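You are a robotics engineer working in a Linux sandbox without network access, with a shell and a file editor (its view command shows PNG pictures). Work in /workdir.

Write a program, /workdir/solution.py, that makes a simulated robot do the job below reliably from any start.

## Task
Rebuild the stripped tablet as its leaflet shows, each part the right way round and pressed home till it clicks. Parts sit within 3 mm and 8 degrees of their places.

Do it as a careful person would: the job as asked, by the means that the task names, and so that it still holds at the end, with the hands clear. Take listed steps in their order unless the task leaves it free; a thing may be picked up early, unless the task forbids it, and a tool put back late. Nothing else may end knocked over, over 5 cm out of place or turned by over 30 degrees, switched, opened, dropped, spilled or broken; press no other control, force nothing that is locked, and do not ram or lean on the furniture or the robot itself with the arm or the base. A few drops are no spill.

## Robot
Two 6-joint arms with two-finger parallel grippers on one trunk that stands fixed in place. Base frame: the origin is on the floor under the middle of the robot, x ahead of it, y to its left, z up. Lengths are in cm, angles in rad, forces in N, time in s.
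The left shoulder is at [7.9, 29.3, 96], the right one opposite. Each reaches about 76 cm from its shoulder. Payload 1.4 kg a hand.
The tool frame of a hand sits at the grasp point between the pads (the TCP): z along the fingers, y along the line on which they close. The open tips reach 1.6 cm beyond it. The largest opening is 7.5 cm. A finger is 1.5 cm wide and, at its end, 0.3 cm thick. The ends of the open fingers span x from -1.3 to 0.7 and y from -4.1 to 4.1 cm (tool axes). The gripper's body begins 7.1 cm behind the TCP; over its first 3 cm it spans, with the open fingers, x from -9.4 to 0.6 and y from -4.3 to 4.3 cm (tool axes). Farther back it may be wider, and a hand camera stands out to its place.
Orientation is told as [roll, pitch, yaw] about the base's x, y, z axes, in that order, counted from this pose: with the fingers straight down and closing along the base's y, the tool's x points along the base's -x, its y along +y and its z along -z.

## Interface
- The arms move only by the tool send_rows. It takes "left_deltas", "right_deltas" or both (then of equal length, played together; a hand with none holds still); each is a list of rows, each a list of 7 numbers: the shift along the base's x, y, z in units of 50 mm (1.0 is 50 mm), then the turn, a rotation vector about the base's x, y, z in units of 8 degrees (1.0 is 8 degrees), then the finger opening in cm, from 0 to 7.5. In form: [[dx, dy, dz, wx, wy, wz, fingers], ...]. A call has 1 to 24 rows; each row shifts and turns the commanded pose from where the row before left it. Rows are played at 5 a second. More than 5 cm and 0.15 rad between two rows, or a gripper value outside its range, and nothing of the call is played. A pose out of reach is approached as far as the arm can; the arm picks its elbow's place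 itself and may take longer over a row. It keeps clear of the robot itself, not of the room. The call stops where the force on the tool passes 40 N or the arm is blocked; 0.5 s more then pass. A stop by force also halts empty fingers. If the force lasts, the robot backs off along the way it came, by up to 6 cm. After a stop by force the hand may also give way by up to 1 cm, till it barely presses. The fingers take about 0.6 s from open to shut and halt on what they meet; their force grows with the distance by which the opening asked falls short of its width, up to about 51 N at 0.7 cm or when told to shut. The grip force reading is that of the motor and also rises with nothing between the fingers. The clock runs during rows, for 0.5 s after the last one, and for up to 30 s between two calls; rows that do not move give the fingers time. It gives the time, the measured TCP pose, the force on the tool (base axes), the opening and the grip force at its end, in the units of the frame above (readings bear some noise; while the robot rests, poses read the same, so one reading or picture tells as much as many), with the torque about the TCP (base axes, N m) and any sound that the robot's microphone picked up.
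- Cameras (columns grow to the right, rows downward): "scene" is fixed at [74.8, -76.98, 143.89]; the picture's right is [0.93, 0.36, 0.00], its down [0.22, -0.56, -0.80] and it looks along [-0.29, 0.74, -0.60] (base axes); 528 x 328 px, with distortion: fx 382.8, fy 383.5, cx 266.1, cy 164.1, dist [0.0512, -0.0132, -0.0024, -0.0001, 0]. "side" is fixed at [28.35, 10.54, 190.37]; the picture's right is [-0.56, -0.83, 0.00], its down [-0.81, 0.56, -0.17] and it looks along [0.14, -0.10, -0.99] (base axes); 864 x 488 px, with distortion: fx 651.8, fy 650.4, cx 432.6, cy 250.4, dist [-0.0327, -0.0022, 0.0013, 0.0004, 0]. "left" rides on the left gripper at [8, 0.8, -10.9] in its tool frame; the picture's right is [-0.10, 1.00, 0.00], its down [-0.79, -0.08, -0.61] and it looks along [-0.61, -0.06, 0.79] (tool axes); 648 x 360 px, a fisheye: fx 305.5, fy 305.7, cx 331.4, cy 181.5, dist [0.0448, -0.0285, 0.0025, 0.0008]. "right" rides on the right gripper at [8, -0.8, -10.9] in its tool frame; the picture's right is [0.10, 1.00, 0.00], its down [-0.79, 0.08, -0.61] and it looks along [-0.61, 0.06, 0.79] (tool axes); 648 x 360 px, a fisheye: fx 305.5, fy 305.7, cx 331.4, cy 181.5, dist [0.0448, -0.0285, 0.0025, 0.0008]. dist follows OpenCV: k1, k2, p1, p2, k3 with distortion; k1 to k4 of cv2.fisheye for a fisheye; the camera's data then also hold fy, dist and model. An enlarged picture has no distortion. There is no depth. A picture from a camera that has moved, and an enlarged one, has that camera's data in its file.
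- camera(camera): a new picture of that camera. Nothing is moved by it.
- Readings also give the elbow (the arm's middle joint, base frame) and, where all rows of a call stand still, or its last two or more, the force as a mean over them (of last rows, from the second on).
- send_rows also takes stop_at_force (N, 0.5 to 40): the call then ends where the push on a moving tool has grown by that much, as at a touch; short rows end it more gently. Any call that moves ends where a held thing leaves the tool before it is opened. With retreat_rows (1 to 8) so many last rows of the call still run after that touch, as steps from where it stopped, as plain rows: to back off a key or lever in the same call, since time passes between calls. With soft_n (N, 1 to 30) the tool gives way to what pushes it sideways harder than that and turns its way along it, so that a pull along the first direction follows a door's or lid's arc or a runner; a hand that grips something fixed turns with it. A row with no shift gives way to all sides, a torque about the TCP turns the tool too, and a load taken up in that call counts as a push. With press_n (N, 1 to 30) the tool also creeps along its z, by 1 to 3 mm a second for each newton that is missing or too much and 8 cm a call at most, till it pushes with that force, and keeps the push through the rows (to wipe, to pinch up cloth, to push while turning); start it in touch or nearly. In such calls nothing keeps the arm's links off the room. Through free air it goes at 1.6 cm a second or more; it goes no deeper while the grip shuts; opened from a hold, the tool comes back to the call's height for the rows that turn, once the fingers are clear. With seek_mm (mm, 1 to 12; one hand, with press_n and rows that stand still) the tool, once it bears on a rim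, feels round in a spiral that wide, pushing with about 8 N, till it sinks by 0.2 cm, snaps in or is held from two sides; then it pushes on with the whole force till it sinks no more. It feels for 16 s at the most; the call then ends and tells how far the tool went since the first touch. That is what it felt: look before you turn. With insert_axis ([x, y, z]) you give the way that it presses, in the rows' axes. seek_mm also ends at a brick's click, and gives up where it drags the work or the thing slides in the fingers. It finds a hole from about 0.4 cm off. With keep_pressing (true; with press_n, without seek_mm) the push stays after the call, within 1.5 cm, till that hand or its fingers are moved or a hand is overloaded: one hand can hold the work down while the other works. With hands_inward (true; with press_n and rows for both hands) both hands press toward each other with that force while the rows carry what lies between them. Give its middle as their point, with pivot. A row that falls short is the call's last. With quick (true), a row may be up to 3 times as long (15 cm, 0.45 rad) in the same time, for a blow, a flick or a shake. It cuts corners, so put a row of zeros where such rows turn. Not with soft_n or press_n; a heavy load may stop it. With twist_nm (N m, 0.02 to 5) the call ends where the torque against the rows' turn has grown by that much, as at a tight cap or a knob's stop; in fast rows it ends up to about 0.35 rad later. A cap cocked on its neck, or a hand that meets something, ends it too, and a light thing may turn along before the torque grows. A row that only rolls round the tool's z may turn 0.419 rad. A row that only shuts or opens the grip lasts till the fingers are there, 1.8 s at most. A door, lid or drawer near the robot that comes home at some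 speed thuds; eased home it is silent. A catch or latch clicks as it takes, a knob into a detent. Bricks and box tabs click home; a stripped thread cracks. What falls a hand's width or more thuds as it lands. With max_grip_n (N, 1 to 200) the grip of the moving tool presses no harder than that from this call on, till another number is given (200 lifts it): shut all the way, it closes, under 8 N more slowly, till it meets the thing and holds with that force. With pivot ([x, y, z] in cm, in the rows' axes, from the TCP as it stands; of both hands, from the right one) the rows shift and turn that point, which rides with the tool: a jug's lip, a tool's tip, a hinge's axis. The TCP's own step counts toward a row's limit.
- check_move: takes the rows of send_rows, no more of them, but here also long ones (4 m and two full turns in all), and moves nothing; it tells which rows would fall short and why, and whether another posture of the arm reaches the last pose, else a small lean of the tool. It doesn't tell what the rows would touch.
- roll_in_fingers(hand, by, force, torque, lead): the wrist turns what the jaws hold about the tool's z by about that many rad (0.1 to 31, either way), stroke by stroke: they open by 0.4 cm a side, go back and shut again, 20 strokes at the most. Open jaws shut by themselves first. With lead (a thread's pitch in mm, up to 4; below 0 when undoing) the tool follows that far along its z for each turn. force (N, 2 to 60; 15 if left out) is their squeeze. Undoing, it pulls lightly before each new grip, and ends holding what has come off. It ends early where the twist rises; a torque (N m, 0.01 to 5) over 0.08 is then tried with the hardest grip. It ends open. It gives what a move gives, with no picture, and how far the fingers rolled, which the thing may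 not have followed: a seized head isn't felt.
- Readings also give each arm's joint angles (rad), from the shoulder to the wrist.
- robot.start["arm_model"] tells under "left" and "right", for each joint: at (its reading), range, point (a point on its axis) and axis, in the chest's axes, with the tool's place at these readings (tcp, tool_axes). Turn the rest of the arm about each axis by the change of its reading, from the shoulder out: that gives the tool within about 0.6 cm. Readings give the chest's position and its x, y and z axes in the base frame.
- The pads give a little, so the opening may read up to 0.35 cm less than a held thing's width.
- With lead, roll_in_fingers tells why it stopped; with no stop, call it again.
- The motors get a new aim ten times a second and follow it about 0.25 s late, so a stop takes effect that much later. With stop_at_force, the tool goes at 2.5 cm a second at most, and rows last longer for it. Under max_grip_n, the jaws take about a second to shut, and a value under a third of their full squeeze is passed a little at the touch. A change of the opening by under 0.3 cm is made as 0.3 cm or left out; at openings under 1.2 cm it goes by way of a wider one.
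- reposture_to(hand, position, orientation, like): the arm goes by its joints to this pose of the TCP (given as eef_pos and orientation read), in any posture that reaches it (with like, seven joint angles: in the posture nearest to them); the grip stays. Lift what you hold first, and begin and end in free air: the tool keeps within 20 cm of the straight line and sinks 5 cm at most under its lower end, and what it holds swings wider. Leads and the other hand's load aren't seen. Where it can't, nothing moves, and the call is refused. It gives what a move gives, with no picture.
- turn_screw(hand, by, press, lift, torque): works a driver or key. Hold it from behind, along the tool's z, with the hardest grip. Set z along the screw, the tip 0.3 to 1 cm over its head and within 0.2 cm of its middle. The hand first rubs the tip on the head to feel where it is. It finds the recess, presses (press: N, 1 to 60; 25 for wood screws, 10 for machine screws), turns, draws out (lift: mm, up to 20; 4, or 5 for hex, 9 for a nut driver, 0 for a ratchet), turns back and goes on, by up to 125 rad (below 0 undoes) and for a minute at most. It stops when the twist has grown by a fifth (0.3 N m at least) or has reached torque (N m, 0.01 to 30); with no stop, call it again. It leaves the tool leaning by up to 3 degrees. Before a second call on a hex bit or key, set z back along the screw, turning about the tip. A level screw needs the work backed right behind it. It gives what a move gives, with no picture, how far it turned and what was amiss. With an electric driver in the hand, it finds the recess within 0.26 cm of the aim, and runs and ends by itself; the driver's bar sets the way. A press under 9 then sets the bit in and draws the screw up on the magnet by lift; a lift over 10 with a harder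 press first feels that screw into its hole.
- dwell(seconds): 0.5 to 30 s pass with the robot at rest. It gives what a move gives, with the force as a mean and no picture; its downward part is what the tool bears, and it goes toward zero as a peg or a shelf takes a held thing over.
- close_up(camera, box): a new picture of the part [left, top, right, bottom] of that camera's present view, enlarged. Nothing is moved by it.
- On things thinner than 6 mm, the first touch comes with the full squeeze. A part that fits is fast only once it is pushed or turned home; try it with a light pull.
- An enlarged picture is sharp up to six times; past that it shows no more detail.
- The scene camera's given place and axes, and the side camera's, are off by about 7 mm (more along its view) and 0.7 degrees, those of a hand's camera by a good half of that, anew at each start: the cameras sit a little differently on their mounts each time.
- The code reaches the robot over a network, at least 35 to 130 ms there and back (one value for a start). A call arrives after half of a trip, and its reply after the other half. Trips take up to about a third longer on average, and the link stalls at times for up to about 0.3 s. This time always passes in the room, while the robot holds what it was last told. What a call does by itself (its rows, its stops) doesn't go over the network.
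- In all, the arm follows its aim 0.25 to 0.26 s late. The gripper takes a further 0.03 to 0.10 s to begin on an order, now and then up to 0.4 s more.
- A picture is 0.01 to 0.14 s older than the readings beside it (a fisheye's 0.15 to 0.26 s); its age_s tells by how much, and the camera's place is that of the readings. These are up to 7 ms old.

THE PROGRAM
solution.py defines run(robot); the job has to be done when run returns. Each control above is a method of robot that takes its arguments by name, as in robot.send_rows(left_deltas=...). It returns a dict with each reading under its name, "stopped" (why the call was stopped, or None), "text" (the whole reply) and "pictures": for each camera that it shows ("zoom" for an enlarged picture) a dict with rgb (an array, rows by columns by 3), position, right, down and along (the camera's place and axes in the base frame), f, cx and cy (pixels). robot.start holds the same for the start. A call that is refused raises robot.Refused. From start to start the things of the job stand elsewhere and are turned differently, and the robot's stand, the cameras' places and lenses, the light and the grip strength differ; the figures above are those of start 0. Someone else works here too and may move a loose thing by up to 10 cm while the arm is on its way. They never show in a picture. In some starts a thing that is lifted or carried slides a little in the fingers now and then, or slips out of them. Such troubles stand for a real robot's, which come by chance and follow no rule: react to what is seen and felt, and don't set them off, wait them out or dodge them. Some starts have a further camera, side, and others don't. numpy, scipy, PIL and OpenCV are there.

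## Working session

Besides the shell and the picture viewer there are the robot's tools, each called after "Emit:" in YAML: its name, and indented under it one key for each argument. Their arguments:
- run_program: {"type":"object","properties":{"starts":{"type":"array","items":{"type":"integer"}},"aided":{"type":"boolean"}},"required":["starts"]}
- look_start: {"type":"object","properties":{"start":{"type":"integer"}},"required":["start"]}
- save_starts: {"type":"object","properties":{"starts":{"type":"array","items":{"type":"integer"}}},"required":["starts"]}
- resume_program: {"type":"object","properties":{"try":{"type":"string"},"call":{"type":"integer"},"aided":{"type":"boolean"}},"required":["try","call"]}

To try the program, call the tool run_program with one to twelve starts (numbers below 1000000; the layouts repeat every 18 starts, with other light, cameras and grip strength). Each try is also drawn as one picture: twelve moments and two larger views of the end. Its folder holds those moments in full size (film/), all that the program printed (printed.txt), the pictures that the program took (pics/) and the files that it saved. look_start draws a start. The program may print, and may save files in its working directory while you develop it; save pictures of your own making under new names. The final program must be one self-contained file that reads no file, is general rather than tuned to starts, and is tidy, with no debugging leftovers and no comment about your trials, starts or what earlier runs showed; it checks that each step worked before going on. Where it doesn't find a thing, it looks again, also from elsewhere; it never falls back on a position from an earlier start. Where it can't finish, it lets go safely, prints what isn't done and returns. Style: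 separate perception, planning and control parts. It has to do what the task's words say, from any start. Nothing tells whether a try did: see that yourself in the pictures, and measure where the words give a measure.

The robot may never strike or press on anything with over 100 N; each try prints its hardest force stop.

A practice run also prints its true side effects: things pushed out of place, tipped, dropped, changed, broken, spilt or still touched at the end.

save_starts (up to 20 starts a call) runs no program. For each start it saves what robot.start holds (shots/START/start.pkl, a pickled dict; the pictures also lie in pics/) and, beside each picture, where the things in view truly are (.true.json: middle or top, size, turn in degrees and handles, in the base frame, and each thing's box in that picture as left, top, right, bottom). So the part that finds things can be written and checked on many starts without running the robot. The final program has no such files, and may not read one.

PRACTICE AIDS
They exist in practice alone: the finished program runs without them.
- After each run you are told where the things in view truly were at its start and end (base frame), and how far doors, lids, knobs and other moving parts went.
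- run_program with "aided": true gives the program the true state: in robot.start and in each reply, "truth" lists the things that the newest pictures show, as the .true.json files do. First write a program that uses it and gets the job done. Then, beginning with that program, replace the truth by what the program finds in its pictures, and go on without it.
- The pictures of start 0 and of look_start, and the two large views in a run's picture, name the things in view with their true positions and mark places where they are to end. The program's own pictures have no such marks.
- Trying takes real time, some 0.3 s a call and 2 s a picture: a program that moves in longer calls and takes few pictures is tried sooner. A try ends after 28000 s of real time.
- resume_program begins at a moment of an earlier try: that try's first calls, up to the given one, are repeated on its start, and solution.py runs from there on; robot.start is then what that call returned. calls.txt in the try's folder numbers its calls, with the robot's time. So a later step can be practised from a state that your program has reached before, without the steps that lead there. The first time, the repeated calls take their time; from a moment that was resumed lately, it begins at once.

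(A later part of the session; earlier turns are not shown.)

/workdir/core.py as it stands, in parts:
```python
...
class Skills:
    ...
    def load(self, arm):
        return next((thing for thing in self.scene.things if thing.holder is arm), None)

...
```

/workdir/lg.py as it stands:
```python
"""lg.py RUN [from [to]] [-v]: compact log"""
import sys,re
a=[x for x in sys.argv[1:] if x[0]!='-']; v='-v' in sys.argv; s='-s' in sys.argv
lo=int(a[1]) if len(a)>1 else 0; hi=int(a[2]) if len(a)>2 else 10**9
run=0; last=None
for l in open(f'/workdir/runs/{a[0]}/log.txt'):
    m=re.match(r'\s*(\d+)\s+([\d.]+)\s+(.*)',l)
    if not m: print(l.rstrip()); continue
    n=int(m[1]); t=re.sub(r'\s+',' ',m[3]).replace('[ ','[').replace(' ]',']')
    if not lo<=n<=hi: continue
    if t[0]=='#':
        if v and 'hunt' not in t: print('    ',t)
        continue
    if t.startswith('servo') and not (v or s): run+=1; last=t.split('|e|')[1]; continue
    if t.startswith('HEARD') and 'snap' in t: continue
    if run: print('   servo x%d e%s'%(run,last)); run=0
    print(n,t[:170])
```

Emit:
run_program:
  starts: [46,48,55,57,58,59,60,64,65,66,67,71]
  aided: true

```text
start 46: the program ran to its end; ended at 1620 s after 1296 calls; force stops 0; side effects: none; picture: runs/032_start46/film.png
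truly, at the start (base frame, cm): tablet main board middle [34.0, -19.3, 75.6], turned -82.0 degrees; tablet socket board middle [35.4, -29.0, 75.7], turned -82.0 degrees; large shield can middle [27.1, -16.8, 75.5], turned -82.0 degrees; small shield can middle [27.8, -22.0, 75.5], turned -82.0 degrees; copper heat sink middle [28.8, -28.6, 75.5], turned -82.0 degrees; tablet ribbon middle [46.3, -32.1, 75.6], turned -82.0 degrees; rear camera middle [23.2, 46.9, 75.8], turned -89.0 degrees; selfie camera middle [23.3, 42.7, 75.7], turned -89.0 degrees; modem middle [29.8, -35.4, 75.6], turned -82.0 degrees; headphone socket middle [23.3, 38.3, 75.7], turned -89.0 degrees; vibration motor middle [36.3, -34.8, 75.6], turned -82.0 degrees; antenna middle [23.4, 33.1, 75.7], turned -89.0 degrees; antenna middle [29.1, 34.8, 75.7], turned -89.0 degrees; tablet speaker middle [29.0, 45.2, 75.8], turned -89.0 degrees; tablet speaker middle [29.1, 40.2, 75.8], turned -89.0 degrees; tablet battery middle [54.2, 4.8, 74.5], turned -64.0 degrees
truly, at the end (base frame, cm): tablet main board middle [43.1, 6.2, 74.7], turned -96.0 degrees; tablet socket board middle [31.2, 7.3, 74.8], turned -95.0 degrees; large shield can middle [43.9, 7.5, 75.0], turned -96.0 degrees; small shield can middle [43.5, 4.3, 75.0], turned -96.0 degrees; copper heat sink middle [43.7, 6.1, 75.3], turned -96.0 degrees; tablet ribbon middle [36.6, 6.8, 75.0], turned -95.0 degrees; rear camera middle [44.2, 15.3, 74.9], turned -96.0 degrees; selfie camera middle [44.5, 12.5, 74.8], turned -95.0 degrees; modem middle [40.0, 15.9, 74.8], turned -95.0 degrees; headphone socket middle [36.9, -3.9, 74.9], turned -96.0 degrees; vibration motor middle [36.0, -1.6, 74.8], turned -85.0 degrees; antenna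 middle [40.4, -3.2, 74.8], turned -96.0 degrees; antenna middle [43.6, -1.3, 74.8], turned -96.0 degrees; tablet speaker middle [31.9, -2.0, 74.9], turned -95.0 degrees; tablet speaker middle [33.6, 16.3, 74.9], turned -96.0 degrees; tablet battery middle [36.9, 10.8, 74.9], turned -95.0 degrees
Done: every part has clicked home.
calls 1296 pics 391 clock 1620 real 1935 cpu 131

start 48: the program ran to its end; ended at 1913 s after 1391 calls; force stops 0; side effects: none; picture: runs/032_start48/film.png
truly, at the start (base frame, cm): tablet main board middle [43.5, -16.3, 75.6], turned -65.0 degrees; tablet socket board middle [47.6, -25.2, 75.7], turned -65.0 degrees; large shield can middle [36.1, -16.0, 75.5], turned -65.0 degrees; small shield can middle [38.3, -20.7, 75.5], turned -65.0 degrees; copper heat sink middle [41.2, -26.7, 75.5], turned -65.0 degrees; tablet ribbon middle [59.0, -25.0, 75.6], turned -65.0 degrees; rear camera middle [34.8, 52.6, 75.8], turned -91.0 degrees; selfie camera middle [34.8, 48.4, 75.7], turned -91.0 degrees; modem middle [44.1, -33.0, 75.6], turned -65.0 degrees; headphone socket middle [34.7, 44.0, 75.7], turned -91.0 degrees; vibration motor middle [50.1, -30.5, 75.6], turned -65.0 degrees; antenna middle [34.6, 38.8, 75.7], turned -91.0 degrees; antenna middle [40.4, 40.2, 75.7], turned -91.0 degrees; tablet speaker middle [40.5, 50.6, 75.8], turned -91.0 degrees; tablet speaker middle [40.5, 45.6, 75.8], turned -91.0 degrees; tablet battery middle [38.3, 7.8, 74.9], turned 20.0 degrees
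truly, at the end (base frame, cm): tablet main board middle [54.3, 13.0, 74.7], turned -90.0 degrees; tablet socket board middle [42.3, 13.0, 74.8], turned -90.0 degrees; large shield can middle [54.9, 14.4, 75.0], turned -90.0 degrees; small shield can middle [54.9, 11.2, 75.0], turned -90.0 degrees; copper heat sink middle [54.9, 13.0, 75.3], turned -90.0 degrees; tablet ribbon middle [47.8, 13.0, 75.0], turned -90.0 degrees; rear camera middle [54.5, 22.2, 74.9], turned -90.0 degrees; selfie camera middle [55.1, 19.4, 74.8], turned -90.0 degrees; modem middle [50.3, 22.4, 74.8], turned -90.0 degrees; headphone socket middle [49.1, 2.4, 74.9], turned -91.0 degrees; vibration motor middle [47.9, 4.6, 74.8], turned -83.0 degrees; antenna middle [52.5, 3.4, 74.8], turned -90.0 degrees; antenna middle [55.5, 5.6, 74.8], turned -90.0 degrees; tablet speaker middle [43.9, 3.8, 74.9], turned -90.0 degrees; tablet speaker middle [43.9, 22.2, 74.9], turned -90.0 degrees; tablet battery middle [47.7, 17.0, 74.9], turned -90.0 degrees
Not done (the battery was not found): battery, cover.
calls 1391 pics 456 clock 1913 real 2274 cpu 354

start 55: the program ran to its end; ended at 1510 s after 1210 calls; force stops 0; side effects: none; picture: runs/032_start55/film.png
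truly, at the start (base frame, cm): tablet main board middle [35.1, -15.2, 75.6], turned -90.0 degrees; tablet socket board middle [35.1, -25.0, 75.7], turned -90.0 degrees; large shield can middle [28.6, -11.7, 75.5], turned -90.0 degrees; small shield can middle [28.6, -16.9, 75.5], turned -90.0 degrees; copper heat sink middle [28.6, -23.6, 75.5], turned -90.0 degrees; tablet ribbon middle [45.5, -29.6, 75.6], turned -90.0 degrees; rear camera middle [27.3, 49.4, 75.8], turned -94.0 degrees; selfie camera middle [27.0, 45.2, 75.7], turned -94.0 degrees; modem middle [28.6, -30.5, 75.6], turned -90.0 degrees; headphone socket middle [26.7, 40.8, 75.7], turned -94.0 degrees; vibration motor middle [35.1, -30.8, 75.6], turned -90.0 degrees; antenna middle [26.3, 35.7, 75.7], turned -94.0 degrees; antenna middle [32.1, 36.8, 75.7], turned -94.0 degrees; tablet speaker middle [32.9, 47.2, 75.8], turned -94.0 degrees; tablet speaker middle [32.5, 42.2, 75.8], turned -94.0 degrees; tablet battery middle [28.5, 7.6, 74.9], turned -143.0 degrees
truly, at the end (base frame, cm): tablet main board middle [44.3, 8.1, 74.7], turned -90.0 degrees; tablet socket board middle [32.3, 8.1, 74.8], turned -91.0 degrees; large shield can middle [44.9, 9.5, 75.0], turned -90.0 degrees; small shield can middle [44.9, 6.3, 75.0], turned -90.0 degrees; copper heat sink middle [44.9, 8.1, 75.3], turned -90.0 degrees; tablet ribbon middle [37.8, 8.1, 75.0], turned -90.0 degrees; rear camera middle [44.6, 17.3, 74.9], turned -90.0 degrees; selfie camera middle [45.1, 14.5, 74.8], turned -90.0 degrees; modem middle [40.4, 17.5, 74.8], turned -90.0 degrees; headphone socket middle [39.1, -2.5, 74.9], turned -89.0 degrees; vibration motor middle [37.9, -0.3, 74.8], turned -90.0 degrees; antenna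 middle [42.5, -1.5, 74.8], turned -90.0 degrees; antenna middle [45.5, 0.7, 74.8], turned -90.0 degrees; tablet speaker middle [33.9, -1.1, 74.9], turned -90.0 degrees; tablet speaker middle [34.0, 17.3, 74.9], turned -90.0 degrees; tablet battery middle [37.7, 4.1, 74.9], turned -90.0 degrees
Done: every part has clicked home.
calls 1210 pics 373 clock 1510 real 1780 cpu 134

start 57: the program ran to its end; ended at 1540 s after 1272 calls; force stops 0; side effects: none; picture: runs/032_start57/film.png
truly, at the start (base frame, cm): tablet main board middle [41.5, -26.3, 75.6], turned -87.0 degrees; tablet socket board middle [42.1, -36.1, 75.7], turned -87.0 degrees; large shield can middle [34.8, -23.3, 75.5], turned -87.0 degrees; small shield can middle [35.1, -28.5, 75.5], turned -87.0 degrees; copper heat sink middle [35.5, -35.2, 75.5], turned -87.0 degrees; tablet ribbon middle [52.7, -40.2, 75.6], turned -87.0 degrees; rear camera middle [36.6, 33.0, 75.8], turned -91.0 degrees; selfie camera middle [36.5, 28.7, 75.7], turned -91.0 degrees; modem middle [36.0, -42.1, 75.6], turned -87.0 degrees; headphone socket middle [36.4, 24.4, 75.7], turned -91.0 degrees; vibration motor middle [42.5, -42.0, 75.6], turned -87.0 degrees; antenna middle [36.3, 19.2, 75.7], turned -91.0 degrees; antenna middle [42.1, 20.6, 75.7], turned -91.0 degrees; tablet speaker middle [42.3, 31.0, 75.8], turned -91.0 degrees; tablet speaker middle [42.2, 26.0, 75.8], turned -91.0 degrees; tablet battery middle [41.1, -1.8, 75.0], turned 21.0 degrees
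truly, at the end (base frame, cm): tablet main board middle [53.5, -2.1, 74.7], turned -84.0 degrees; tablet socket board middle [41.5, -3.3, 74.8], turned -85.0 degrees; large shield can middle [53.9, -0.6, 75.0], turned -84.0 degrees; small shield can middle [54.2, -3.8, 75.0], turned -84.0 degrees; copper heat sink middle [54.1, -2.0, 75.3], turned -85.0 degrees; tablet ribbon middle [46.9, -2.8, 75.0], turned -84.0 degrees; rear camera middle [52.7, 7.1, 74.9], turned -84.0 degrees; selfie camera middle [53.6, 4.3, 74.8], turned -85.0 degrees; modem middle [48.5, 6.9, 74.8], turned -84.0 degrees; headphone socket middle [49.3, -13.2, 74.9], turned -80.0 degrees; vibration motor middle [47.9, -11.1, 74.8], turned -85.0 degrees; antenna middle [52.6, -11.8, 74.8], turned -84.0 degrees; antenna middle [55.4, -9.3, 74.8], turned -84.0 degrees; tablet speaker middle [44.0, -12.3, 74.9], turned -84.0 degrees; tablet speaker middle [42.2, 6.0, 74.9], turned -84.0 degrees; tablet battery middle [47.3, -6.7, 74.9], turned -84.0 degrees
Done: every part has clicked home.
calls 1272 pics 412 clock 1540 real 1956 cpu 161

start 58: the program ran to its end; ended at 1594 s after 1306 calls; force stops 0; side effects: none; picture: runs/032_start58/film.png
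truly, at the start (base frame, cm): tablet main board middle [45.9, -16.8, 75.6], turned -90.0 degrees; tablet socket board middle [45.9, -26.6, 75.7], turned -90.0 degrees; large shield can middle [39.4, -13.4, 75.5], turned -90.0 degrees; small shield can middle [39.4, -18.6, 75.5], turned -90.0 degrees; copper heat sink middle [39.4, -25.3, 75.5], turned -90.0 degrees; tablet ribbon middle [56.3, -31.2, 75.6], turned -90.0 degrees; rear camera middle [40.2, 46.2, 75.8], turned -86.0 degrees; selfie camera middle [40.5, 41.9, 75.7], turned -86.0 degrees; modem middle [39.4, -32.2, 75.6], turned -90.0 degrees; headphone socket middle [40.9, 37.6, 75.7], turned -86.0 degrees; vibration motor middle [45.9, -32.5, 75.6], turned -90.0 degrees; antenna middle [41.2, 32.4, 75.7], turned -86.0 degrees; antenna middle [46.9, 34.4, 75.7], turned -86.0 degrees; tablet speaker middle [46.1, 44.8, 75.8], turned -86.0 degrees; tablet speaker middle [46.5, 39.8, 75.8], turned -86.0 degrees; tablet battery middle [70.9, 15.0, 74.5], turned -169.0 degrees
truly, at the end (base frame, cm): tablet main board middle [58.4, 7.7, 74.7], turned -90.0 degrees; tablet socket board middle [46.4, 7.6, 74.8], turned -89.0 degrees; large shield can middle [59.0, 9.1, 75.0], turned -88.0 degrees; small shield can middle [59.0, 5.9, 75.0], turned -90.0 degrees; copper heat sink middle [59.0, 7.7, 75.3], turned -89.0 degrees; tablet ribbon middle [51.8, 7.6, 75.0], turned -89.0 degrees; rear camera middle [58.5, 16.9, 74.9], turned -90.0 degrees; selfie camera middle [59.1, 14.1, 74.8], turned -90.0 degrees; modem middle [54.3, 17.1, 74.8], turned -89.0 degrees; headphone socket middle [53.3, -3.0, 74.9], turned -91.0 degrees; vibration motor middle [52.0, -0.8, 74.8], turned -89.0 degrees; antenna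 middle [56.6, -1.9, 74.8], turned -88.0 degrees; antenna middle [59.6, 0.3, 74.8], turned -90.0 degrees; tablet speaker middle [48.0, -1.6, 74.9], turned -90.0 degrees; tablet speaker middle [47.9, 16.8, 74.9], turned -89.0 degrees; tablet battery middle [51.7, 11.6, 74.9], turned -90.0 degrees
Done: every part has clicked home.
calls 1306 pics 394 clock 1594 real 1893 cpu 150

start 59: the program ran to its end; ended at 1461 s after 1146 calls; force stops 0; side effects: none; picture: runs/032_start59/film.png
truly, at the start (base frame, cm): tablet main board middle [42.6, -27.5, 75.6], turned -86.0 degrees; tablet socket board middle [43.3, -37.2, 75.7], turned -86.0 degrees; large shield can middle [35.9, -24.5, 75.5], turned -86.0 degrees; small shield can middle [36.2, -29.7, 75.5], turned -86.0 degrees; copper heat sink middle [36.7, -36.4, 75.5], turned -86.0 degrees; tablet ribbon middle [53.9, -41.2, 75.6], turned -86.0 degrees; rear camera middle [33.3, 28.8, 75.8], turned -88.0 degrees; selfie camera middle [33.5, 24.6, 75.7], turned -88.0 degrees; modem middle [37.2, -43.2, 75.6], turned -86.0 degrees; headphone socket middle [33.6, 20.2, 75.7], turned -88.0 degrees; vibration motor middle [43.7, -43.1, 75.6], turned -86.0 degrees; antenna middle [33.7, 15.0, 75.7], turned -88.0 degrees; antenna middle [39.4, 16.8, 75.7], turned -88.0 degrees; tablet speaker middle [39.1, 27.1, 75.8], turned -88.0 degrees; tablet speaker middle [39.3, 22.2, 75.8], turned -88.0 degrees; tablet battery middle [56.5, -19.8, 75.2], turned 28.0 degrees
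truly, at the end (base frame, cm): tablet main board middle [49.2, -2.2, 74.7], turned -90.0 degrees; tablet socket board middle [37.2, -2.2, 74.8], turned -90.0 degrees; large shield can middle [49.8, -0.8, 75.0], turned -90.0 degrees; small shield can middle [49.8, -4.0, 75.0], turned -91.0 degrees; copper heat sink middle [49.8, -2.2, 75.3], turned -91.0 degrees; tablet ribbon middle [42.6, -2.2, 75.0], turned -89.0 degrees; rear camera middle [49.4, 7.0, 74.9], turned -90.0 degrees; selfie camera middle [50.0, 4.2, 74.8], turned -90.0 degrees; modem middle [45.2, 7.2, 74.8], turned -90.0 degrees; headphone socket middle [44.0, -12.8, 74.9], turned -90.0 degrees; vibration motor middle [42.8, -10.6, 74.8], turned -89.0 degrees; antenna middle [47.4, -11.8, 74.8], turned -90.0 degrees; antenna middle [50.4, -9.6, 74.8], turned -89.0 degrees; tablet speaker middle [38.8, -11.4, 74.9], turned -90.0 degrees; tablet speaker middle [38.8, 7.0, 74.9], turned -90.0 degrees; tablet battery middle [42.6, -6.2, 74.9], turned -90.0 degrees
Done: every part has clicked home.
calls 1146 pics 368 clock 1461 real 1779 cpu 190

start 60: the program ran to its end; ended at 1353 s after 1081 calls; force stops 0; side effects: none; picture: runs/032_start60/film.png
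truly, at the start (base frame, cm): tablet main board middle [43.2, -22.1, 75.6], turned -94.0 degrees; tablet socket board middle [42.5, -31.8, 75.7], turned -94.0 degrees; large shield can middle [37.0, -18.2, 75.5], turned -94.0 degrees; small shield can middle [36.6, -23.4, 75.5], turned -94.0 degrees; copper heat sink middle [36.2, -30.0, 75.5], turned -94.0 degrees; tablet ribbon middle [52.5, -37.2, 75.6], turned -94.0 degrees; rear camera middle [33.5, 35.3, 75.8], turned -86.0 degrees; selfie camera middle [33.8, 31.1, 75.7], turned -86.0 degrees; modem middle [35.7, -36.9, 75.6], turned -94.0 degrees; headphone socket middle [34.1, 26.7, 75.7], turned -86.0 degrees; vibration motor middle [42.1, -37.7, 75.6], turned -94.0 degrees; antenna middle [34.5, 21.5, 75.7], turned -86.0 degrees; antenna middle [40.1, 23.5, 75.7], turned -86.0 degrees; tablet speaker middle [39.4, 33.9, 75.8], turned -86.0 degrees; tablet speaker middle [39.7, 28.9, 75.8], turned -86.0 degrees; tablet battery middle [45.5, 9.2, 75.1], turned -43.0 degrees
truly, at the end (base frame, cm): tablet main board middle [53.3, 3.0, 74.7], turned -91.0 degrees; tablet socket board middle [41.3, 3.0, 74.8], turned -90.0 degrees; large shield can middle [53.9, 4.4, 75.0], turned -90.0 degrees; small shield can middle [53.9, 1.2, 75.0], turned -91.0 degrees; copper heat sink middle [53.9, 3.0, 75.3], turned -91.0 degrees; tablet ribbon middle [46.7, 3.0, 75.0], turned -90.0 degrees; rear camera middle [53.5, 12.2, 74.9], turned -91.0 degrees; selfie camera middle [54.1, 9.4, 74.8], turned -90.0 degrees; modem middle [49.3, 12.4, 74.8], turned -90.0 degrees; headphone socket middle [48.0, -7.6, 74.9], turned -91.0 degrees; vibration motor middle [46.9, -5.4, 74.8], turned -91.0 degrees; antenna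 middle [51.5, -6.6, 74.8], turned -90.0 degrees; antenna middle [54.5, -4.4, 74.8], turned -90.0 degrees; tablet speaker middle [42.9, -6.2, 74.9], turned -90.0 degrees; tablet speaker middle [42.9, 12.2, 74.9], turned -90.0 degrees; tablet battery middle [46.7, 7.0, 74.9], turned -90.0 degrees
Done: every part has clicked home.
calls 1081 pics 336 clock 1353 real 1598 cpu 123

start 64: the program ran to its end; ended at 1409 s after 1099 calls; force stops 0; side effects: none; picture: runs/032_start64/film.png
truly, at the start (base frame, cm): tablet main board middle [34.0, -19.3, 75.6], turned -82.0 degrees; tablet socket board middle [35.4, -29.0, 75.7], turned -82.0 degrees; large shield can middle [27.1, -16.8, 75.5], turned -82.0 degrees; small shield can middle [27.8, -22.0, 75.5], turned -82.0 degrees; copper heat sink middle [28.8, -28.6, 75.5], turned -82.0 degrees; tablet ribbon middle [46.3, -32.1, 75.6], turned -82.0 degrees; rear camera middle [23.2, 46.9, 75.8], turned -89.0 degrees; selfie camera middle [23.3, 42.7, 75.7], turned -89.0 degrees; modem middle [29.8, -35.4, 75.6], turned -82.0 degrees; headphone socket middle [23.3, 38.3, 75.7], turned -89.0 degrees; vibration motor middle [36.3, -34.8, 75.6], turned -82.0 degrees; antenna middle [23.4, 33.1, 75.7], turned -89.0 degrees; antenna middle [29.1, 34.8, 75.7], turned -89.0 degrees; tablet speaker middle [29.0, 45.2, 75.8], turned -89.0 degrees; tablet speaker middle [29.1, 40.2, 75.8], turned -89.0 degrees; tablet battery middle [54.2, 4.8, 74.5], turned -64.0 degrees
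truly, at the end (base frame, cm): tablet main board middle [44.6, 7.8, 74.7], turned -90.0 degrees; tablet socket board middle [32.6, 7.9, 74.8], turned -91.0 degrees; large shield can middle [45.2, 9.2, 75.0], turned -90.0 degrees; small shield can middle [45.2, 6.0, 75.0], turned -89.0 degrees; copper heat sink middle [45.2, 7.8, 75.3], turned -91.0 degrees; tablet ribbon middle [38.0, 7.8, 75.0], turned -90.0 degrees; rear camera middle [44.9, 17.0, 74.9], turned -91.0 degrees; selfie camera middle [45.4, 14.2, 74.8], turned -91.0 degrees; modem middle [40.7, 17.2, 74.8], turned -90.0 degrees; headphone socket middle [39.3, -2.8, 74.9], turned -87.0 degrees; antenna middle [42.7, -1.8, 74.8], turned -90.0 degrees; antenna middle [45.7, 0.4, 74.8], turned -91.0 degrees; tablet speaker middle [34.1, -1.4, 74.9], turned -89.0 degrees; tablet speaker middle [34.3, 17.0, 74.9], turned -91.0 degrees; tablet battery middle [38.0, 11.8, 74.9], turned -90.0 degrees; tablet battery middle [38.0, 3.8, 74.9], turned -90.0 degrees
Done: every part has clicked home.
calls 1099 pics 336 clock 1409 real 1662 cpu 120

start 65: the program ran to its end; ended at 1658 s after 1350 calls; force stops 0; side effects: none; picture: runs/032_start65/film.png
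truly, at the start (base frame, cm): tablet main board middle [56.6, -19.5, 75.6], turned -96.0 degrees; tablet socket board middle [55.5, -29.3, 75.7], turned -96.0 degrees; large shield can middle [50.5, -15.4, 75.5], turned -96.0 degrees; small shield can middle [50.0, -20.6, 75.5], turned -96.0 degrees; copper heat sink middle [49.2, -27.2, 75.5], turned -96.0 degrees; tablet ribbon middle [65.3, -35.0, 75.6], turned -96.0 degrees; rear camera middle [46.3, 37.4, 75.8], turned -84.0 degrees; selfie camera middle [46.8, 33.2, 75.7], turned -84.0 degrees; modem middle [48.5, -34.1, 75.6], turned -96.0 degrees; headphone socket middle [47.2, 28.9, 75.7], turned -84.0 degrees; vibration motor middle [54.9, -35.1, 75.6], turned -96.0 degrees; antenna middle [47.7, 23.7, 75.7], turned -84.0 degrees; antenna middle [53.3, 25.8, 75.7], turned -84.0 degrees; tablet speaker middle [52.3, 36.1, 75.8], turned -84.0 degrees; tablet speaker middle [52.8, 31.2, 75.8], turned -84.0 degrees; tablet battery middle [73.2, -12.5, 74.8], turned -14.0 degrees
truly, at the end (base frame, cm): tablet main board middle [63.2, 2.6, 74.7], turned -91.0 degrees; tablet socket board middle [51.2, 2.8, 74.8], turned -91.0 degrees; large shield can middle [63.8, 3.9, 75.0], turned -92.0 degrees; small shield can middle [63.8, 0.7, 75.0], turned -91.0 degrees; copper heat sink middle [63.8, 2.5, 75.3], turned -92.0 degrees; tablet ribbon middle [56.7, 2.7, 75.0], turned -93.0 degrees; rear camera middle [63.6, 11.7, 74.9], turned -91.0 degrees; selfie camera middle [64.1, 8.9, 74.8], turned -91.0 degrees; modem middle [59.4, 12.0, 74.8], turned -91.0 degrees; headphone socket middle [57.8, -7.9, 74.9], turned -91.0 degrees; vibration motor middle [56.6, -5.7, 74.8], turned -91.0 degrees; antenna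 middle [64.3, -4.9, 74.8], turned -92.0 degrees; antenna middle [61.2, -7.0, 74.8], turned -93.0 degrees; tablet speaker middle [52.6, -6.4, 74.9], turned -92.0 degrees; tablet speaker middle [53.0, 12.0, 74.9], turned -91.0 degrees; tablet battery middle [56.5, -1.3, 74.9], turned -91.0 degrees
Done: every part has clicked home.
calls 1350 pics 405 clock 1658 real 2015 cpu 164

start 66: the program ran to its end; ended at 2084 s after 1462 calls; force stops 0; side effects: none; picture: runs/032_start66/film.png
truly, at the start (base frame, cm): tablet main board middle [43.5, -16.3, 75.6], turned -65.0 degrees; tablet socket board middle [47.6, -25.2, 75.7], turned -65.0 degrees; large shield can middle [36.1, -16.0, 75.5], turned -65.0 degrees; small shield can middle [38.3, -20.7, 75.5], turned -65.0 degrees; copper heat sink middle [41.2, -26.7, 75.5], turned -65.0 degrees; tablet ribbon middle [59.0, -25.0, 75.6], turned -65.0 degrees; rear camera middle [34.8, 52.6, 75.8], turned -91.0 degrees; selfie camera middle [34.8, 48.4, 75.7], turned -91.0 degrees; modem middle [44.1, -33.0, 75.6], turned -65.0 degrees; headphone socket middle [34.7, 44.0, 75.7], turned -91.0 degrees; vibration motor middle [50.1, -30.5, 75.6], turned -65.0 degrees; antenna middle [34.6, 38.8, 75.7], turned -91.0 degrees; antenna middle [40.4, 40.2, 75.7], turned -91.0 degrees; tablet speaker middle [40.5, 50.6, 75.8], turned -91.0 degrees; tablet speaker middle [40.5, 45.6, 75.8], turned -91.0 degrees; tablet battery middle [38.3, 7.8, 74.9], turned 20.0 degrees
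truly, at the end (base frame, cm): tablet main board middle [54.7, 12.9, 74.7], turned -91.0 degrees; tablet socket board middle [42.7, 13.1, 74.8], turned -91.0 degrees; large shield can middle [55.3, 14.2, 75.0], turned -92.0 degrees; small shield can middle [55.2, 11.0, 75.0], turned -92.0 degrees; copper heat sink middle [55.3, 12.8, 75.3], turned -91.0 degrees; tablet ribbon middle [48.1, 13.0, 75.0], turned -91.0 degrees; rear camera middle [55.0, 22.1, 74.9], turned -92.0 degrees; selfie camera middle [55.6, 19.2, 74.8], turned -91.0 degrees; modem middle [50.9, 22.3, 74.8], turned -91.0 degrees; headphone socket middle [49.2, 2.4, 74.9], turned -92.0 degrees; vibration motor middle [48.1, 4.6, 74.8], turned -91.0 degrees; antenna middle [52.6, 3.3, 74.8], turned -91.0 degrees; antenna middle [55.7, 5.4, 74.8], turned -90.0 degrees; tablet speaker middle [44.1, 3.9, 74.9], turned -91.0 degrees; tablet speaker middle [44.5, 22.3, 74.9], turned -91.0 degrees; tablet battery middle [48.1, 17.0, 74.9], turned -91.0 degrees
Not done (the battery was not found): battery, cover.
calls 1462 pics 448 clock 2084 real 2411 cpu 383

start 67: the program ran to its end; ended at 1828 s after 1511 calls; force stops 0; side effects: none; picture: runs/032_start67/film.png
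truly, at the start (base frame, cm): tablet main board middle [46.2, -27.2, 75.6], turned -60.0 degrees; tablet socket board middle [51.2, -35.7, 75.7], turned -60.0 degrees; large shield can middle [38.9, -27.6, 75.5], turned -60.0 degrees; small shield can middle [41.5, -32.0, 75.5], turned -60.0 degrees; copper heat sink middle [44.9, -37.8, 75.5], turned -60.0 degrees; tablet ribbon middle [62.5, -34.5, 75.6], turned -60.0 degrees; rear camera middle [43.6, 39.4, 75.8], turned -99.0 degrees; selfie camera middle [42.9, 35.2, 75.7], turned -99.0 degrees; modem middle [48.4, -43.8, 75.6], turned -60.0 degrees; headphone socket middle [42.2, 30.9, 75.7], turned -99.0 degrees; vibration motor middle [54.2, -40.7, 75.6], turned -60.0 degrees; antenna middle [41.4, 25.8, 75.7], turned -99.0 degrees; antenna middle [47.3, 26.4, 75.7], turned -99.0 degrees; tablet speaker middle [48.9, 36.7, 75.8], turned -99.0 degrees; tablet speaker middle [48.1, 31.8, 75.8], turned -99.0 degrees; tablet battery middle [45.1, 2.6, 75.0], turned 54.0 degrees
truly, at the end (base frame, cm): tablet main board middle [58.0, 2.4, 74.7], turned -91.0 degrees; tablet socket board middle [46.0, 2.6, 74.8], turned -91.0 degrees; large shield can middle [58.6, 3.8, 75.0], turned -91.0 degrees; small shield can middle [58.5, 0.6, 75.0], turned -91.0 degrees; copper heat sink middle [58.6, 2.4, 75.3], turned -91.0 degrees; tablet ribbon middle [51.4, 2.5, 75.0], turned -91.0 degrees; rear camera middle [58.3, 11.6, 74.9], turned -91.0 degrees; selfie camera middle [58.9, 8.8, 74.8], turned -92.0 degrees; modem middle [54.1, 11.9, 74.8], turned -91.0 degrees; headphone socket middle [52.6, -8.1, 74.9], turned -90.0 degrees; vibration motor middle [51.4, -5.9, 74.8], turned -91.0 degrees; antenna middle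 [56.0, -7.1, 74.8], turned -91.0 degrees; antenna middle [59.0, -5.0, 74.8], turned -91.0 degrees; tablet speaker middle [47.4, -6.6, 74.9], turned -91.0 degrees; tablet speaker middle [47.7, 11.8, 74.9], turned -90.0 degrees; tablet battery middle [51.3, -1.5, 75.0], turned -90.0 degrees
Done: every part has clicked home.
calls 1511 pics 449 clock 1828 real 2205 cpu 160

start 71: the program ran to its end; ended at 1721 s after 1353 calls; force stops 0; side effects: none; picture: runs/032_start71/film.png
truly, at the start (base frame, cm): tablet main board middle [47.5, -29.6, 75.6], turned -89.0 degrees; tablet socket board middle [47.7, -39.3, 75.7], turned -89.0 degrees; large shield can middle [41.0, -26.1, 75.5], turned -89.0 degrees; small shield can middle [41.1, -31.3, 75.5], turned -89.0 degrees; copper heat sink middle [41.2, -38.0, 75.5], turned -89.0 degrees; tablet ribbon middle [58.1, -43.8, 75.6], turned -89.0 degrees; rear camera middle [37.5, 35.6, 75.8], turned -90.0 degrees; selfie camera middle [37.5, 31.3, 75.7], turned -90.0 degrees; modem middle [41.3, -44.9, 75.6], turned -89.0 degrees; headphone socket middle [37.6, 27.0, 75.7], turned -90.0 degrees; vibration motor middle [47.8, -45.1, 75.6], turned -89.0 degrees; antenna middle [37.6, 21.8, 75.7], turned -90.0 degrees; antenna middle [43.3, 23.4, 75.7], turned -90.0 degrees; tablet speaker middle [43.3, 33.8, 75.8], turned -90.0 degrees; tablet speaker middle [43.3, 28.8, 75.8], turned -90.0 degrees; tablet battery middle [47.3, -23.0, 75.4], turned 93.0 degrees
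truly, at the end (base frame, cm): tablet main board middle [57.6, -1.7, 74.7], turned -92.0 degrees; tablet socket board middle [45.6, -1.3, 74.8], turned -92.0 degrees; large shield can middle [58.2, -0.3, 75.0], turned -92.0 degrees; small shield can middle [58.1, -3.5, 75.0], turned -91.0 degrees; copper heat sink middle [58.2, -1.7, 75.3], turned -92.0 degrees; tablet ribbon middle [51.1, -1.5, 75.0], turned -92.0 degrees; rear camera middle [58.1, 7.5, 74.9], turned -92.0 degrees; selfie camera middle [58.6, 4.7, 74.8], turned -91.0 degrees; modem middle [53.9, 7.9, 74.8], turned -92.0 degrees; headphone socket middle [52.1, -12.1, 74.9], turned -89.0 degrees; vibration motor middle [50.9, -9.9, 74.8], turned -92.0 degrees; antenna middle [55.5, -11.2, 74.8], turned -92.0 degrees; antenna middle [58.6, -9.1, 74.8], turned -92.0 degrees; tablet speaker middle [46.9, -10.5, 74.9], turned -92.0 degrees; tablet speaker middle [47.5, 7.9, 74.9], turned -92.0 degrees; tablet battery middle [50.9, -5.5, 74.9], turned -92.0 degrees
Done: every part has clicked home.
calls 1353 pics 418 clock 1721 real 2008 cpu 149
```

```bash
cd /workdir && python sm.py 032 | cut -c1-900; python lg.py 032_start48 0 190
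```

```text
032_start46 surv@6 80s; mainboar@63 64s f30; sockboar@112 63s f12; largcan@164 77s f18; smalcan@227 190s L2 l5 P2 f18 [arm was blocked ]; heatsink@399 141s L2 l4 f18 [J*4,right hand out of reach, app]; ribb@522 57s; mode@568 108s L2 f18; selfcame@652 66s L2; rearcame@705 61s; moto@752 58s; headsock@801 69s l3; ante@857 61s; ante@907 57s; spea@953 61s f24; spea@1005 61s f18; batt@1054 101s L2 f18 [battery has moved]; batt@1130 116s L2 f12; cove@1217 111s L2 f24 [cover is not where it was]
032_start48 surv@6 65s; clea@59 36s; clea@89 151s; mainboar@175 114s L2 f18; sockboar@267 89s f12 [J*2]; largcan@339 76s f24 [J*2]; smalcan@416 58s f12; heatsink@464 121s L2 f24; ribb@552 116s L2 [J*2]; mode@642 112s L2 f30; selfcame@726 53s L2; rearcame@771 36s; moto@805 73s; headsock@869 63s; ante@924 61s; ante@975 62s; spea@1028 48s f12; spea@1070 54s f12; batt@1117 62s f18; batt@1173 446s [battery is not where it was]
032_start55 surv@6 62s; clea@49 47s [slid,held thing left tool,battery is not in fingers]; clea@84 94s L2 [held thing left tool,battery is not in fingers]; mainboar@160 91s f30; sockboar@235 62s f12; largcan@285 72s f30; smalcan@341 55s; heatsink@389 77s f24; ribb@451 54s; mode@498 100s L2 f24; selfcame@575 63s L2 [selfie camera can't be taken]; rearcame@624 64s; moto@676 59s; headsock@728 65s [J*4]; ante@783 45s; ante@822 43s; spea@858 59s f24; spea@907 68s l3 f24; batt@963 86s f18; batt@1028 132s L3 P2 f18 [battery can't be taken as pl,POP]; cove@1137 91s f24
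032_start57 surv@6 77s; clea@58 72s [held thing left tool,battery is not in fingers]; clea@103 43s [battery is out of reach*30,shell or a tray has moved]; mainboar@121 118s L3 f24 [hand has met something,right hand out of reach, app]; sockboar@229 63s f12; largcan@283 93s l6 f24; smalcan@374 64s f12; heatsink@431 69s f18; ribb@490 56s; mode@538 89s f24; selfcame@611 56s; rearcame@666 41s; moto@702 44s; headsock@743 94s l4 [J]; ante@835 103s L2; ante@919 34s; spea@950 68s f24; spea@1006 68s l3 f12; batt@1061 92s L2 [battery has moved]; batt@1137 68s f12; cove@1191 111s f18 [shell or a tray has moved]
032_start58 surv@6 83s; clea@65 17s [shell or a tray has moved]; mainboar@78 80s l3 f18; sockboar@151 65s f12; largcan@202 68s l3 f18; smalcan@259 58s f12; heatsink@310 121s L2 l4 f18; ribb@411 72s; mode@470 108s L2 f18; selfcame@552 81s l6; rearcame@629 55s; moto@678 58s; headsock@727 62s; ante@778 64s; ante@836 73s; spea@903 58s f24; spea@953 63s f24; batt@1006 100s f18; batt@1077 79s f18; cove@1140 216s L2 l4 f24 [slid,shell or a tray has moved]
032_start59 surv@6 73s; clea@60 34s; clea@92 137s; mainboar@161 66s f18; sockboar@214 54s; largcan@260 57s f18; smalcan@310 55s f12; heatsink@359 71s f24 [J*2]; ribb@419 45s; mode@461 127s L2 f18 [modem is not where it was,slid]; selfcame@542 64s; rearcame@594 58s; moto@645 64s [J]; headsock@703 59s; ante@754 56s; ante@803 56s; spea@854 64s f18; spea@908 66s f18; batt@963 62s f18; batt@1009 77s f18; cove@1067 94s f24
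032_start60 surv@6 91s; clea@63 42s; clea@97 23s [shell or a tray has moved]; mainboar@115 75s f24; sockboar@174 52s; largcan@218 63s f12; smalcan@268 68s f12; heatsink@326 66s f24; ribb@377 38s; mode@411 103s L2 f24; selfcame@492 54s; rearcame@539 36s; moto@572 53s; headsock@616 60s; ante@664 59s l3; ante@713 57s; spea@761 57s f24; spea@810 67s f18; batt@868 61s f18; batt@923 99s f18; cove@998 112s f24 [shell or a tray has moved]
032_start64 surv@6 91s; mainboar@67 65s f24; sockboar@118 58s f12; largcan@164 75s f24; smalcan@222 69s f12; heatsink@276 70s f24; ribb@333 55s; mode@379 110s L2 f30; selfcame@466 62s; rearcame@513 66s; moto@566 59s; headsock@614 68s; ante@667 79s l4; ante@737 66s; spea@793 59s f24; spea@841 64s f24; batt@893 69s f18; batt@947 121s L2 f18; cove@1034 83s f24
032_start65 surv@6 71s; clea@58 53s; clea@105 21s [shell or a tray has moved]; mainboar@119 164s L3 f24 [slid,J*2,out of reach,arm was blocked ]; sockboar@261 57s; largcan@305 95s L2 f24; smalcan@386 82s f12; heatsink@458 103s L2 f24; ribb@543 67s; mode@598 105s L2 f24 [slid]; selfcame@679 34s; rearcame@711 56s; moto@762 58s f12; headsock@812 63s; ante@862 63s; ante@918 55s; spea@965 58s f18; spea@1016 59s f30; batt@1067 69s L2 f12 [battery has moved]; batt@1127 156s f12 [arm was blocked *2]; cove@1236 153s f24 [shell or a tray has moved]
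032_start66 surv@6 61s; clea@50 46s; clea@85 398s; mainboar@295 69s f18; sockboar@356 102s [J*3]; largcan@444 50s f12; smalcan@487 63s f12; heatsink@543 134s L2 f18; ribb@640 113s L2; mode@729 108s L2 f24 [slid]; selfcame@811 41s L2; rearcame@849 59s; moto@900 58s; headsock@948 54s; ante@997 59s; ante@1046 60s; spea@1098 58s f24; spea@1150 61s f18; batt@1203 58s f12; batt@1255 414s
032_start67 surv@6 84s; clea@61 47s; clea@96 99s [J,shell or a tray has moved]; mainboar@179 129s L2 f18; sockboar@283 72s f12; largcan@345 74s f24; smalcan@409 70s f12; heatsink@474 71s f18; ribb@533 58s; mode@582 129s L3 f24 [fingers missed modem]; selfcame@683 64s; rearcame@746 58s; moto@801 60s; headsock@855 61s; ante@907 62s [J]; ante@964 73s; spea@1028 62s f24; spea@1082 63s f24; batt@1136 60s f12; batt@1186 148s P5 f30 [slid,POP*2]; cove@1307 268s L2 P4 f30 [POP,arm was blocked ,shell or a tray has moved]
032_start71 surv@6 80s; clea@59 85s [shell or a tray has moved]; mainboar@128 78s l3 f24; sockboar@196 58s f12; largcan@241 58s f18; smalcan@290 60s; heatsink@341 68s f30; ribb@392 66s; mode@448 75s f18; selfcame@507 48s; rearcame@546 40s; moto@579 69s; headsock@640 91s; ante@721 132s L2; ante@828 118s L2; spea@922 63s f30; spea@970 74s f18; batt@1028 120s L2 f18; batt@1118 147s L3 f18 [fingers missed battery]; cove@1225 175s L2 f30 [shell or a tray has moved]
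43 mount left [-0.817 0.176 0.114]
55 mount right [0.194 0.192 -0.903]
59 found battery 0.84 [38.893 7.962 74.626] yaw 20 tilt 8
59 CHECKPOINT 59 surveyed pics 39 real 169s cpu 29s
59 == clear battery [38.893 7.962 74.626]
59 route right cost 0.2 + 0.1 pitch 10 at [-0. -0.4 0.24] w 5.6 open 6.6 7.5 [17. -8. -0.35 0. 0. 0.] tilt 0.00
   servo x4 e 1.0
73 closed w 5.55 tips at [0.002 -0.459 0.228]
   servo x1 e 0.7
85 landed [0.041 -0.217 0.147 -0.002 -0.005 0.005] gap 0.12 drop 0.00
89 lies [0.071 -0.191 0. 0. 0. 0.002]
89 == clear battery [49.148 13.007 74.55]
175 found battery 0.78 [41.015 -7.65 74.214] yaw -90 tilt 0
175 shell at [0. 0. 0. 0. 0. 0.]
175 CHECKPOINT 175 == fit main board pics 87 real 427s cpu 99s
175 route right cost 0.2 + 0.1 pitch 10 at [0.4 -0. -0.12] w 4.0 open 5.0 6.0 [8. -12.5 -0.35 0. 0. 0.] tilt 0.00
```

View /workdir/runs/032_start48/film.png

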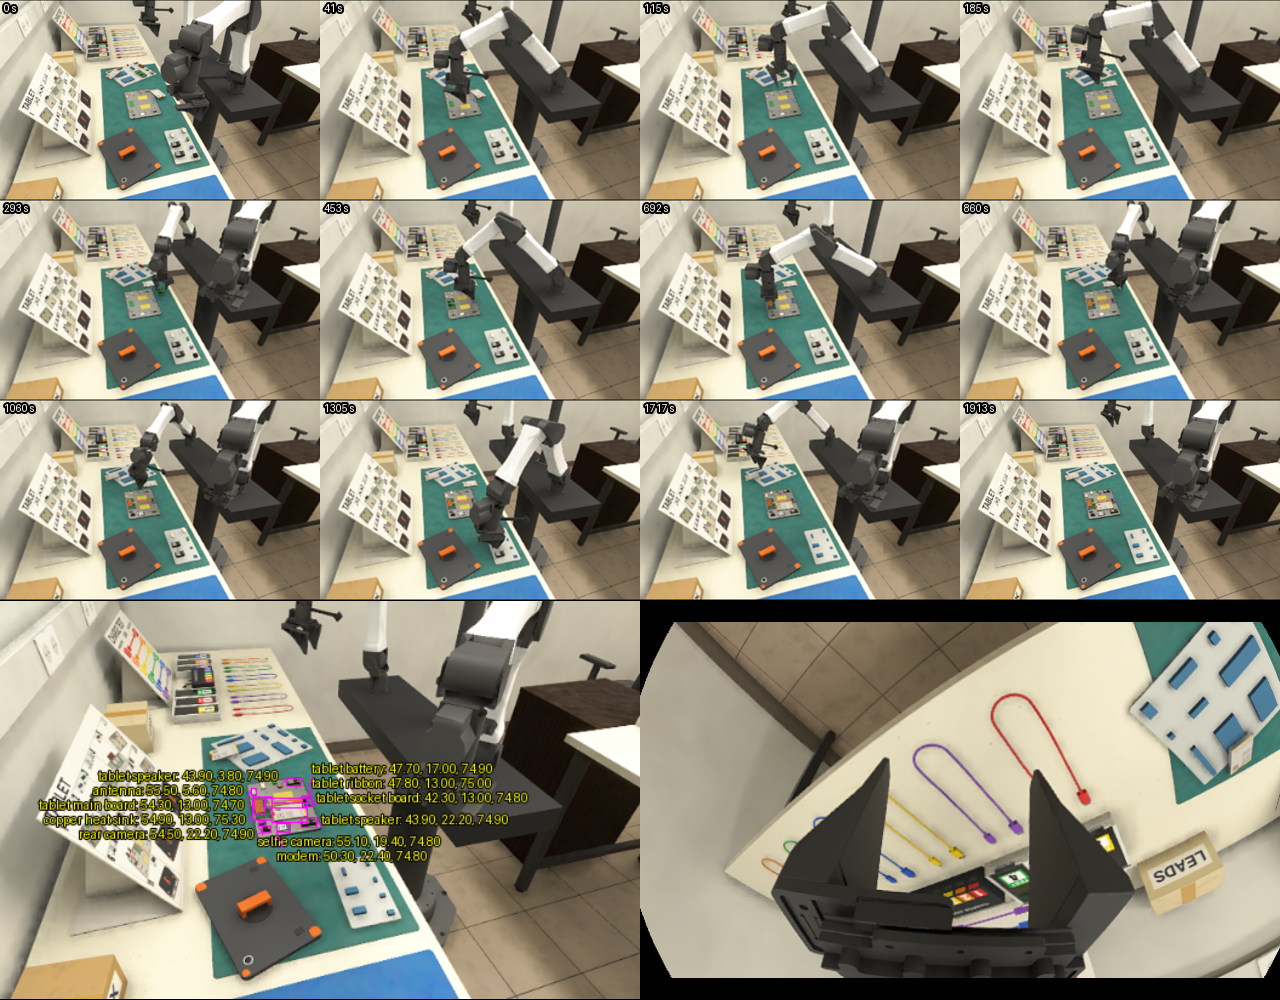

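```bash
cd /workdir && cat show.py | head -50; ls shots/12 shots/12/pics; python - <<'E'
import json,glob
for f in glob.glob('/workdir/shots/12/pics/*.true.json'):
    d=json.load(open(f)); 
    print(f,[ (t['name'],t.get('centre'),t.get('yaw'),t.get('tilt')) for t in (d if isinstance(d,list) else d.get('things',[])) if 'batt' in t['name']])
E
grep -n "hunt battery" runs/032_start48/log.txt | awk '{print $4,$7,$8,$9}' | sort -k2 -r | head -40 | tr '\n' ';'
```

```text
from vt import *
import sys
def loadtr(run,n):
    fh=open(f'{run}/tr/{n:04d}.pkl','rb'); d=pickle.load(fh); fits=[]
    while True:
        try: fits.append(pickle.load(fh))
        except EOFError: break
    T=d['told']; p=Picture(dict(rgb=cv2.imdecode(d['jpg'],1),f=d['f'][0],fy=d['f'][1],cx=d['c'][0],cy=d['c'][1],model=d['lens'],dist=d['dist'],position=T[:3,3],right=T[:3,0],down=T[:3,1],along=T[:3,2]))
    if d['mount'] is not None: hide_hand(p,d['mount'],d['width'])
    return p,d,fits
B=lambda g:[(MODELS[k],T) for k,T in g]
def draw(run,n,crop=None,up=1,plain=False):
    p,d,fits=loadtr(run,n); im=cv2.resize(p.rgb.astype(np.uint8),None,fx=up,fy=up,interpolation=cv2.INTER_CUBIC)
    for tag,g,c,s in ([] if plain else fits):
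        e=find_edges(p,B(g),B(c),1,4) if g else None
        if e is None: continue
        uv=p.project(e.points); hit=((abs(e.places-(uv*e.normals).sum(1)[:,None])<1.5)&(e.strength>0)).any(1)
        for (u,v),h in zip(((uv+.5)*up-.5).round().astype(int),hit): im[v:v+2-h,u:u+2-h]=((0,255,0) if tag=='sight' else (0,255,255)) if h else (255,0,255)
    if crop: im=im[crop[1]*up:crop[3]*up,crop[0]*up:crop[2]*up].copy()
    cv2.putText(im,f'#{n}',(3,14),0,.5,(255,255,0)); return im
if __name__=='__main__':
    run='runs/'+sys.argv[1]; mode=sys.argv[2]
    crop,up,cols,w={'f':(None,1,3,500),'F':(None,1,3,None),'c':((214,310,454,550),2,4,None),'m':((164,260,504,600),1,5,None)}[mode[0]]
    ims=[draw(run,int(n),crop,up,mode.endswith('p')) for n in sys.argv[3:]]
    mont(ims,min(cols,len(ims)),'v/a.png',w)
shots/12:
pics
start.pkl

shots/12/pics:
000_left.json
000_left.png
000_left.true.json
000_right.json
000_right.png
000_right.true.json
000_scene.json
000_scene.png
000_scene.true.json
000_side.json
000_side.png
000_side.true.json
/workdir/shots/12/pics/000_side.true.json [('tablet battery', [38.3, 7.8, 74.9], 20.0, 9)]
/workdir/shots/12/pics/000_scene.true.json [('tablet battery', [38.3, 7.8, 74.9], 20.0, 9)]
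/workdir/shots/12/pics/000_right.true.json [('tablet battery', [38.3, 7.8, 74.9], 20.0, 9)]
/workdir/shots/12/pics/000_left.true.json [('tablet battery', [38.3, 7.8, 74.9], 20.0, 9)]
#41 q=0.89 0.96 179;#41 q=0.87 0.94 177;#18 q=0.84 0.92 259;#18 q=0.84 0.91 258;#57 q=0.78 0.80 254;#57 q=0.75 0.77 247;#56 q=0.72 0.78 163;#56 q=0.70 0.76 166;#30 q=0.67 0.83 194;#30 q=0.66 0.82 191;#12 q=0.61 0.73 143;#12 q=0.61 0.70 139;#49 q=0.46 0.85 259;#49 q=0.45 0.83 246;#35 q=0.38 0.68 112;#36 q=0.37 0.69 189;#35 q=0.37 0.66 111;#15 q=0.37 0.49 93;#53 q=0.36 0.72 212;#53 q=0.36 0.71 208;#36 q=0.36 0.67 182;#44 q=0.32 0.63 122;#15 q=0.32 0.62 120;#44 q=0.30 0.46 88;#44 q=0.29 0.45 86;#15 q=0.29 0.45 86;#56 q=0.28 0.76 114;#56 q=0.28 0.75 106;#34 q=0.28 0.59 83;#30 q=0.27 0.78 127;#30 q=0.27 0.78 126;#8 q=0.27 0.58 114;#39 q=0.27 0.37 47;#48 q=0.26 0.67 111;#11 q=0.26 0.58 76;#11 q=0.26 0.56 74;#48 q=0.25 0.66 109;#40 q=0.25 0.57 76;#39 q=0.25 0.57 76;#57 q=0.24 0.70 136;
```

```bash
cd /workdir && python - <<'E'
import cv2,numpy as np
a=cv2.imread('shots/12/pics/000_side.png'); b=cv2.imread('shots/12/pics/000_scene.png')
print(a.shape,b.shape)
b=cv2.resize(b,None,fx=488/b.shape[0],fy=488/b.shape[0])
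cv2.imwrite('v/b.png',np.hstack([a,b]))
E
python show.py 032_start48 f 8 11 15 34 35 36 44 48 49 ; ls runs/032_start48/pics | wc -l
```

```text
(488, 864, 3) (328, 528, 3)
920
```

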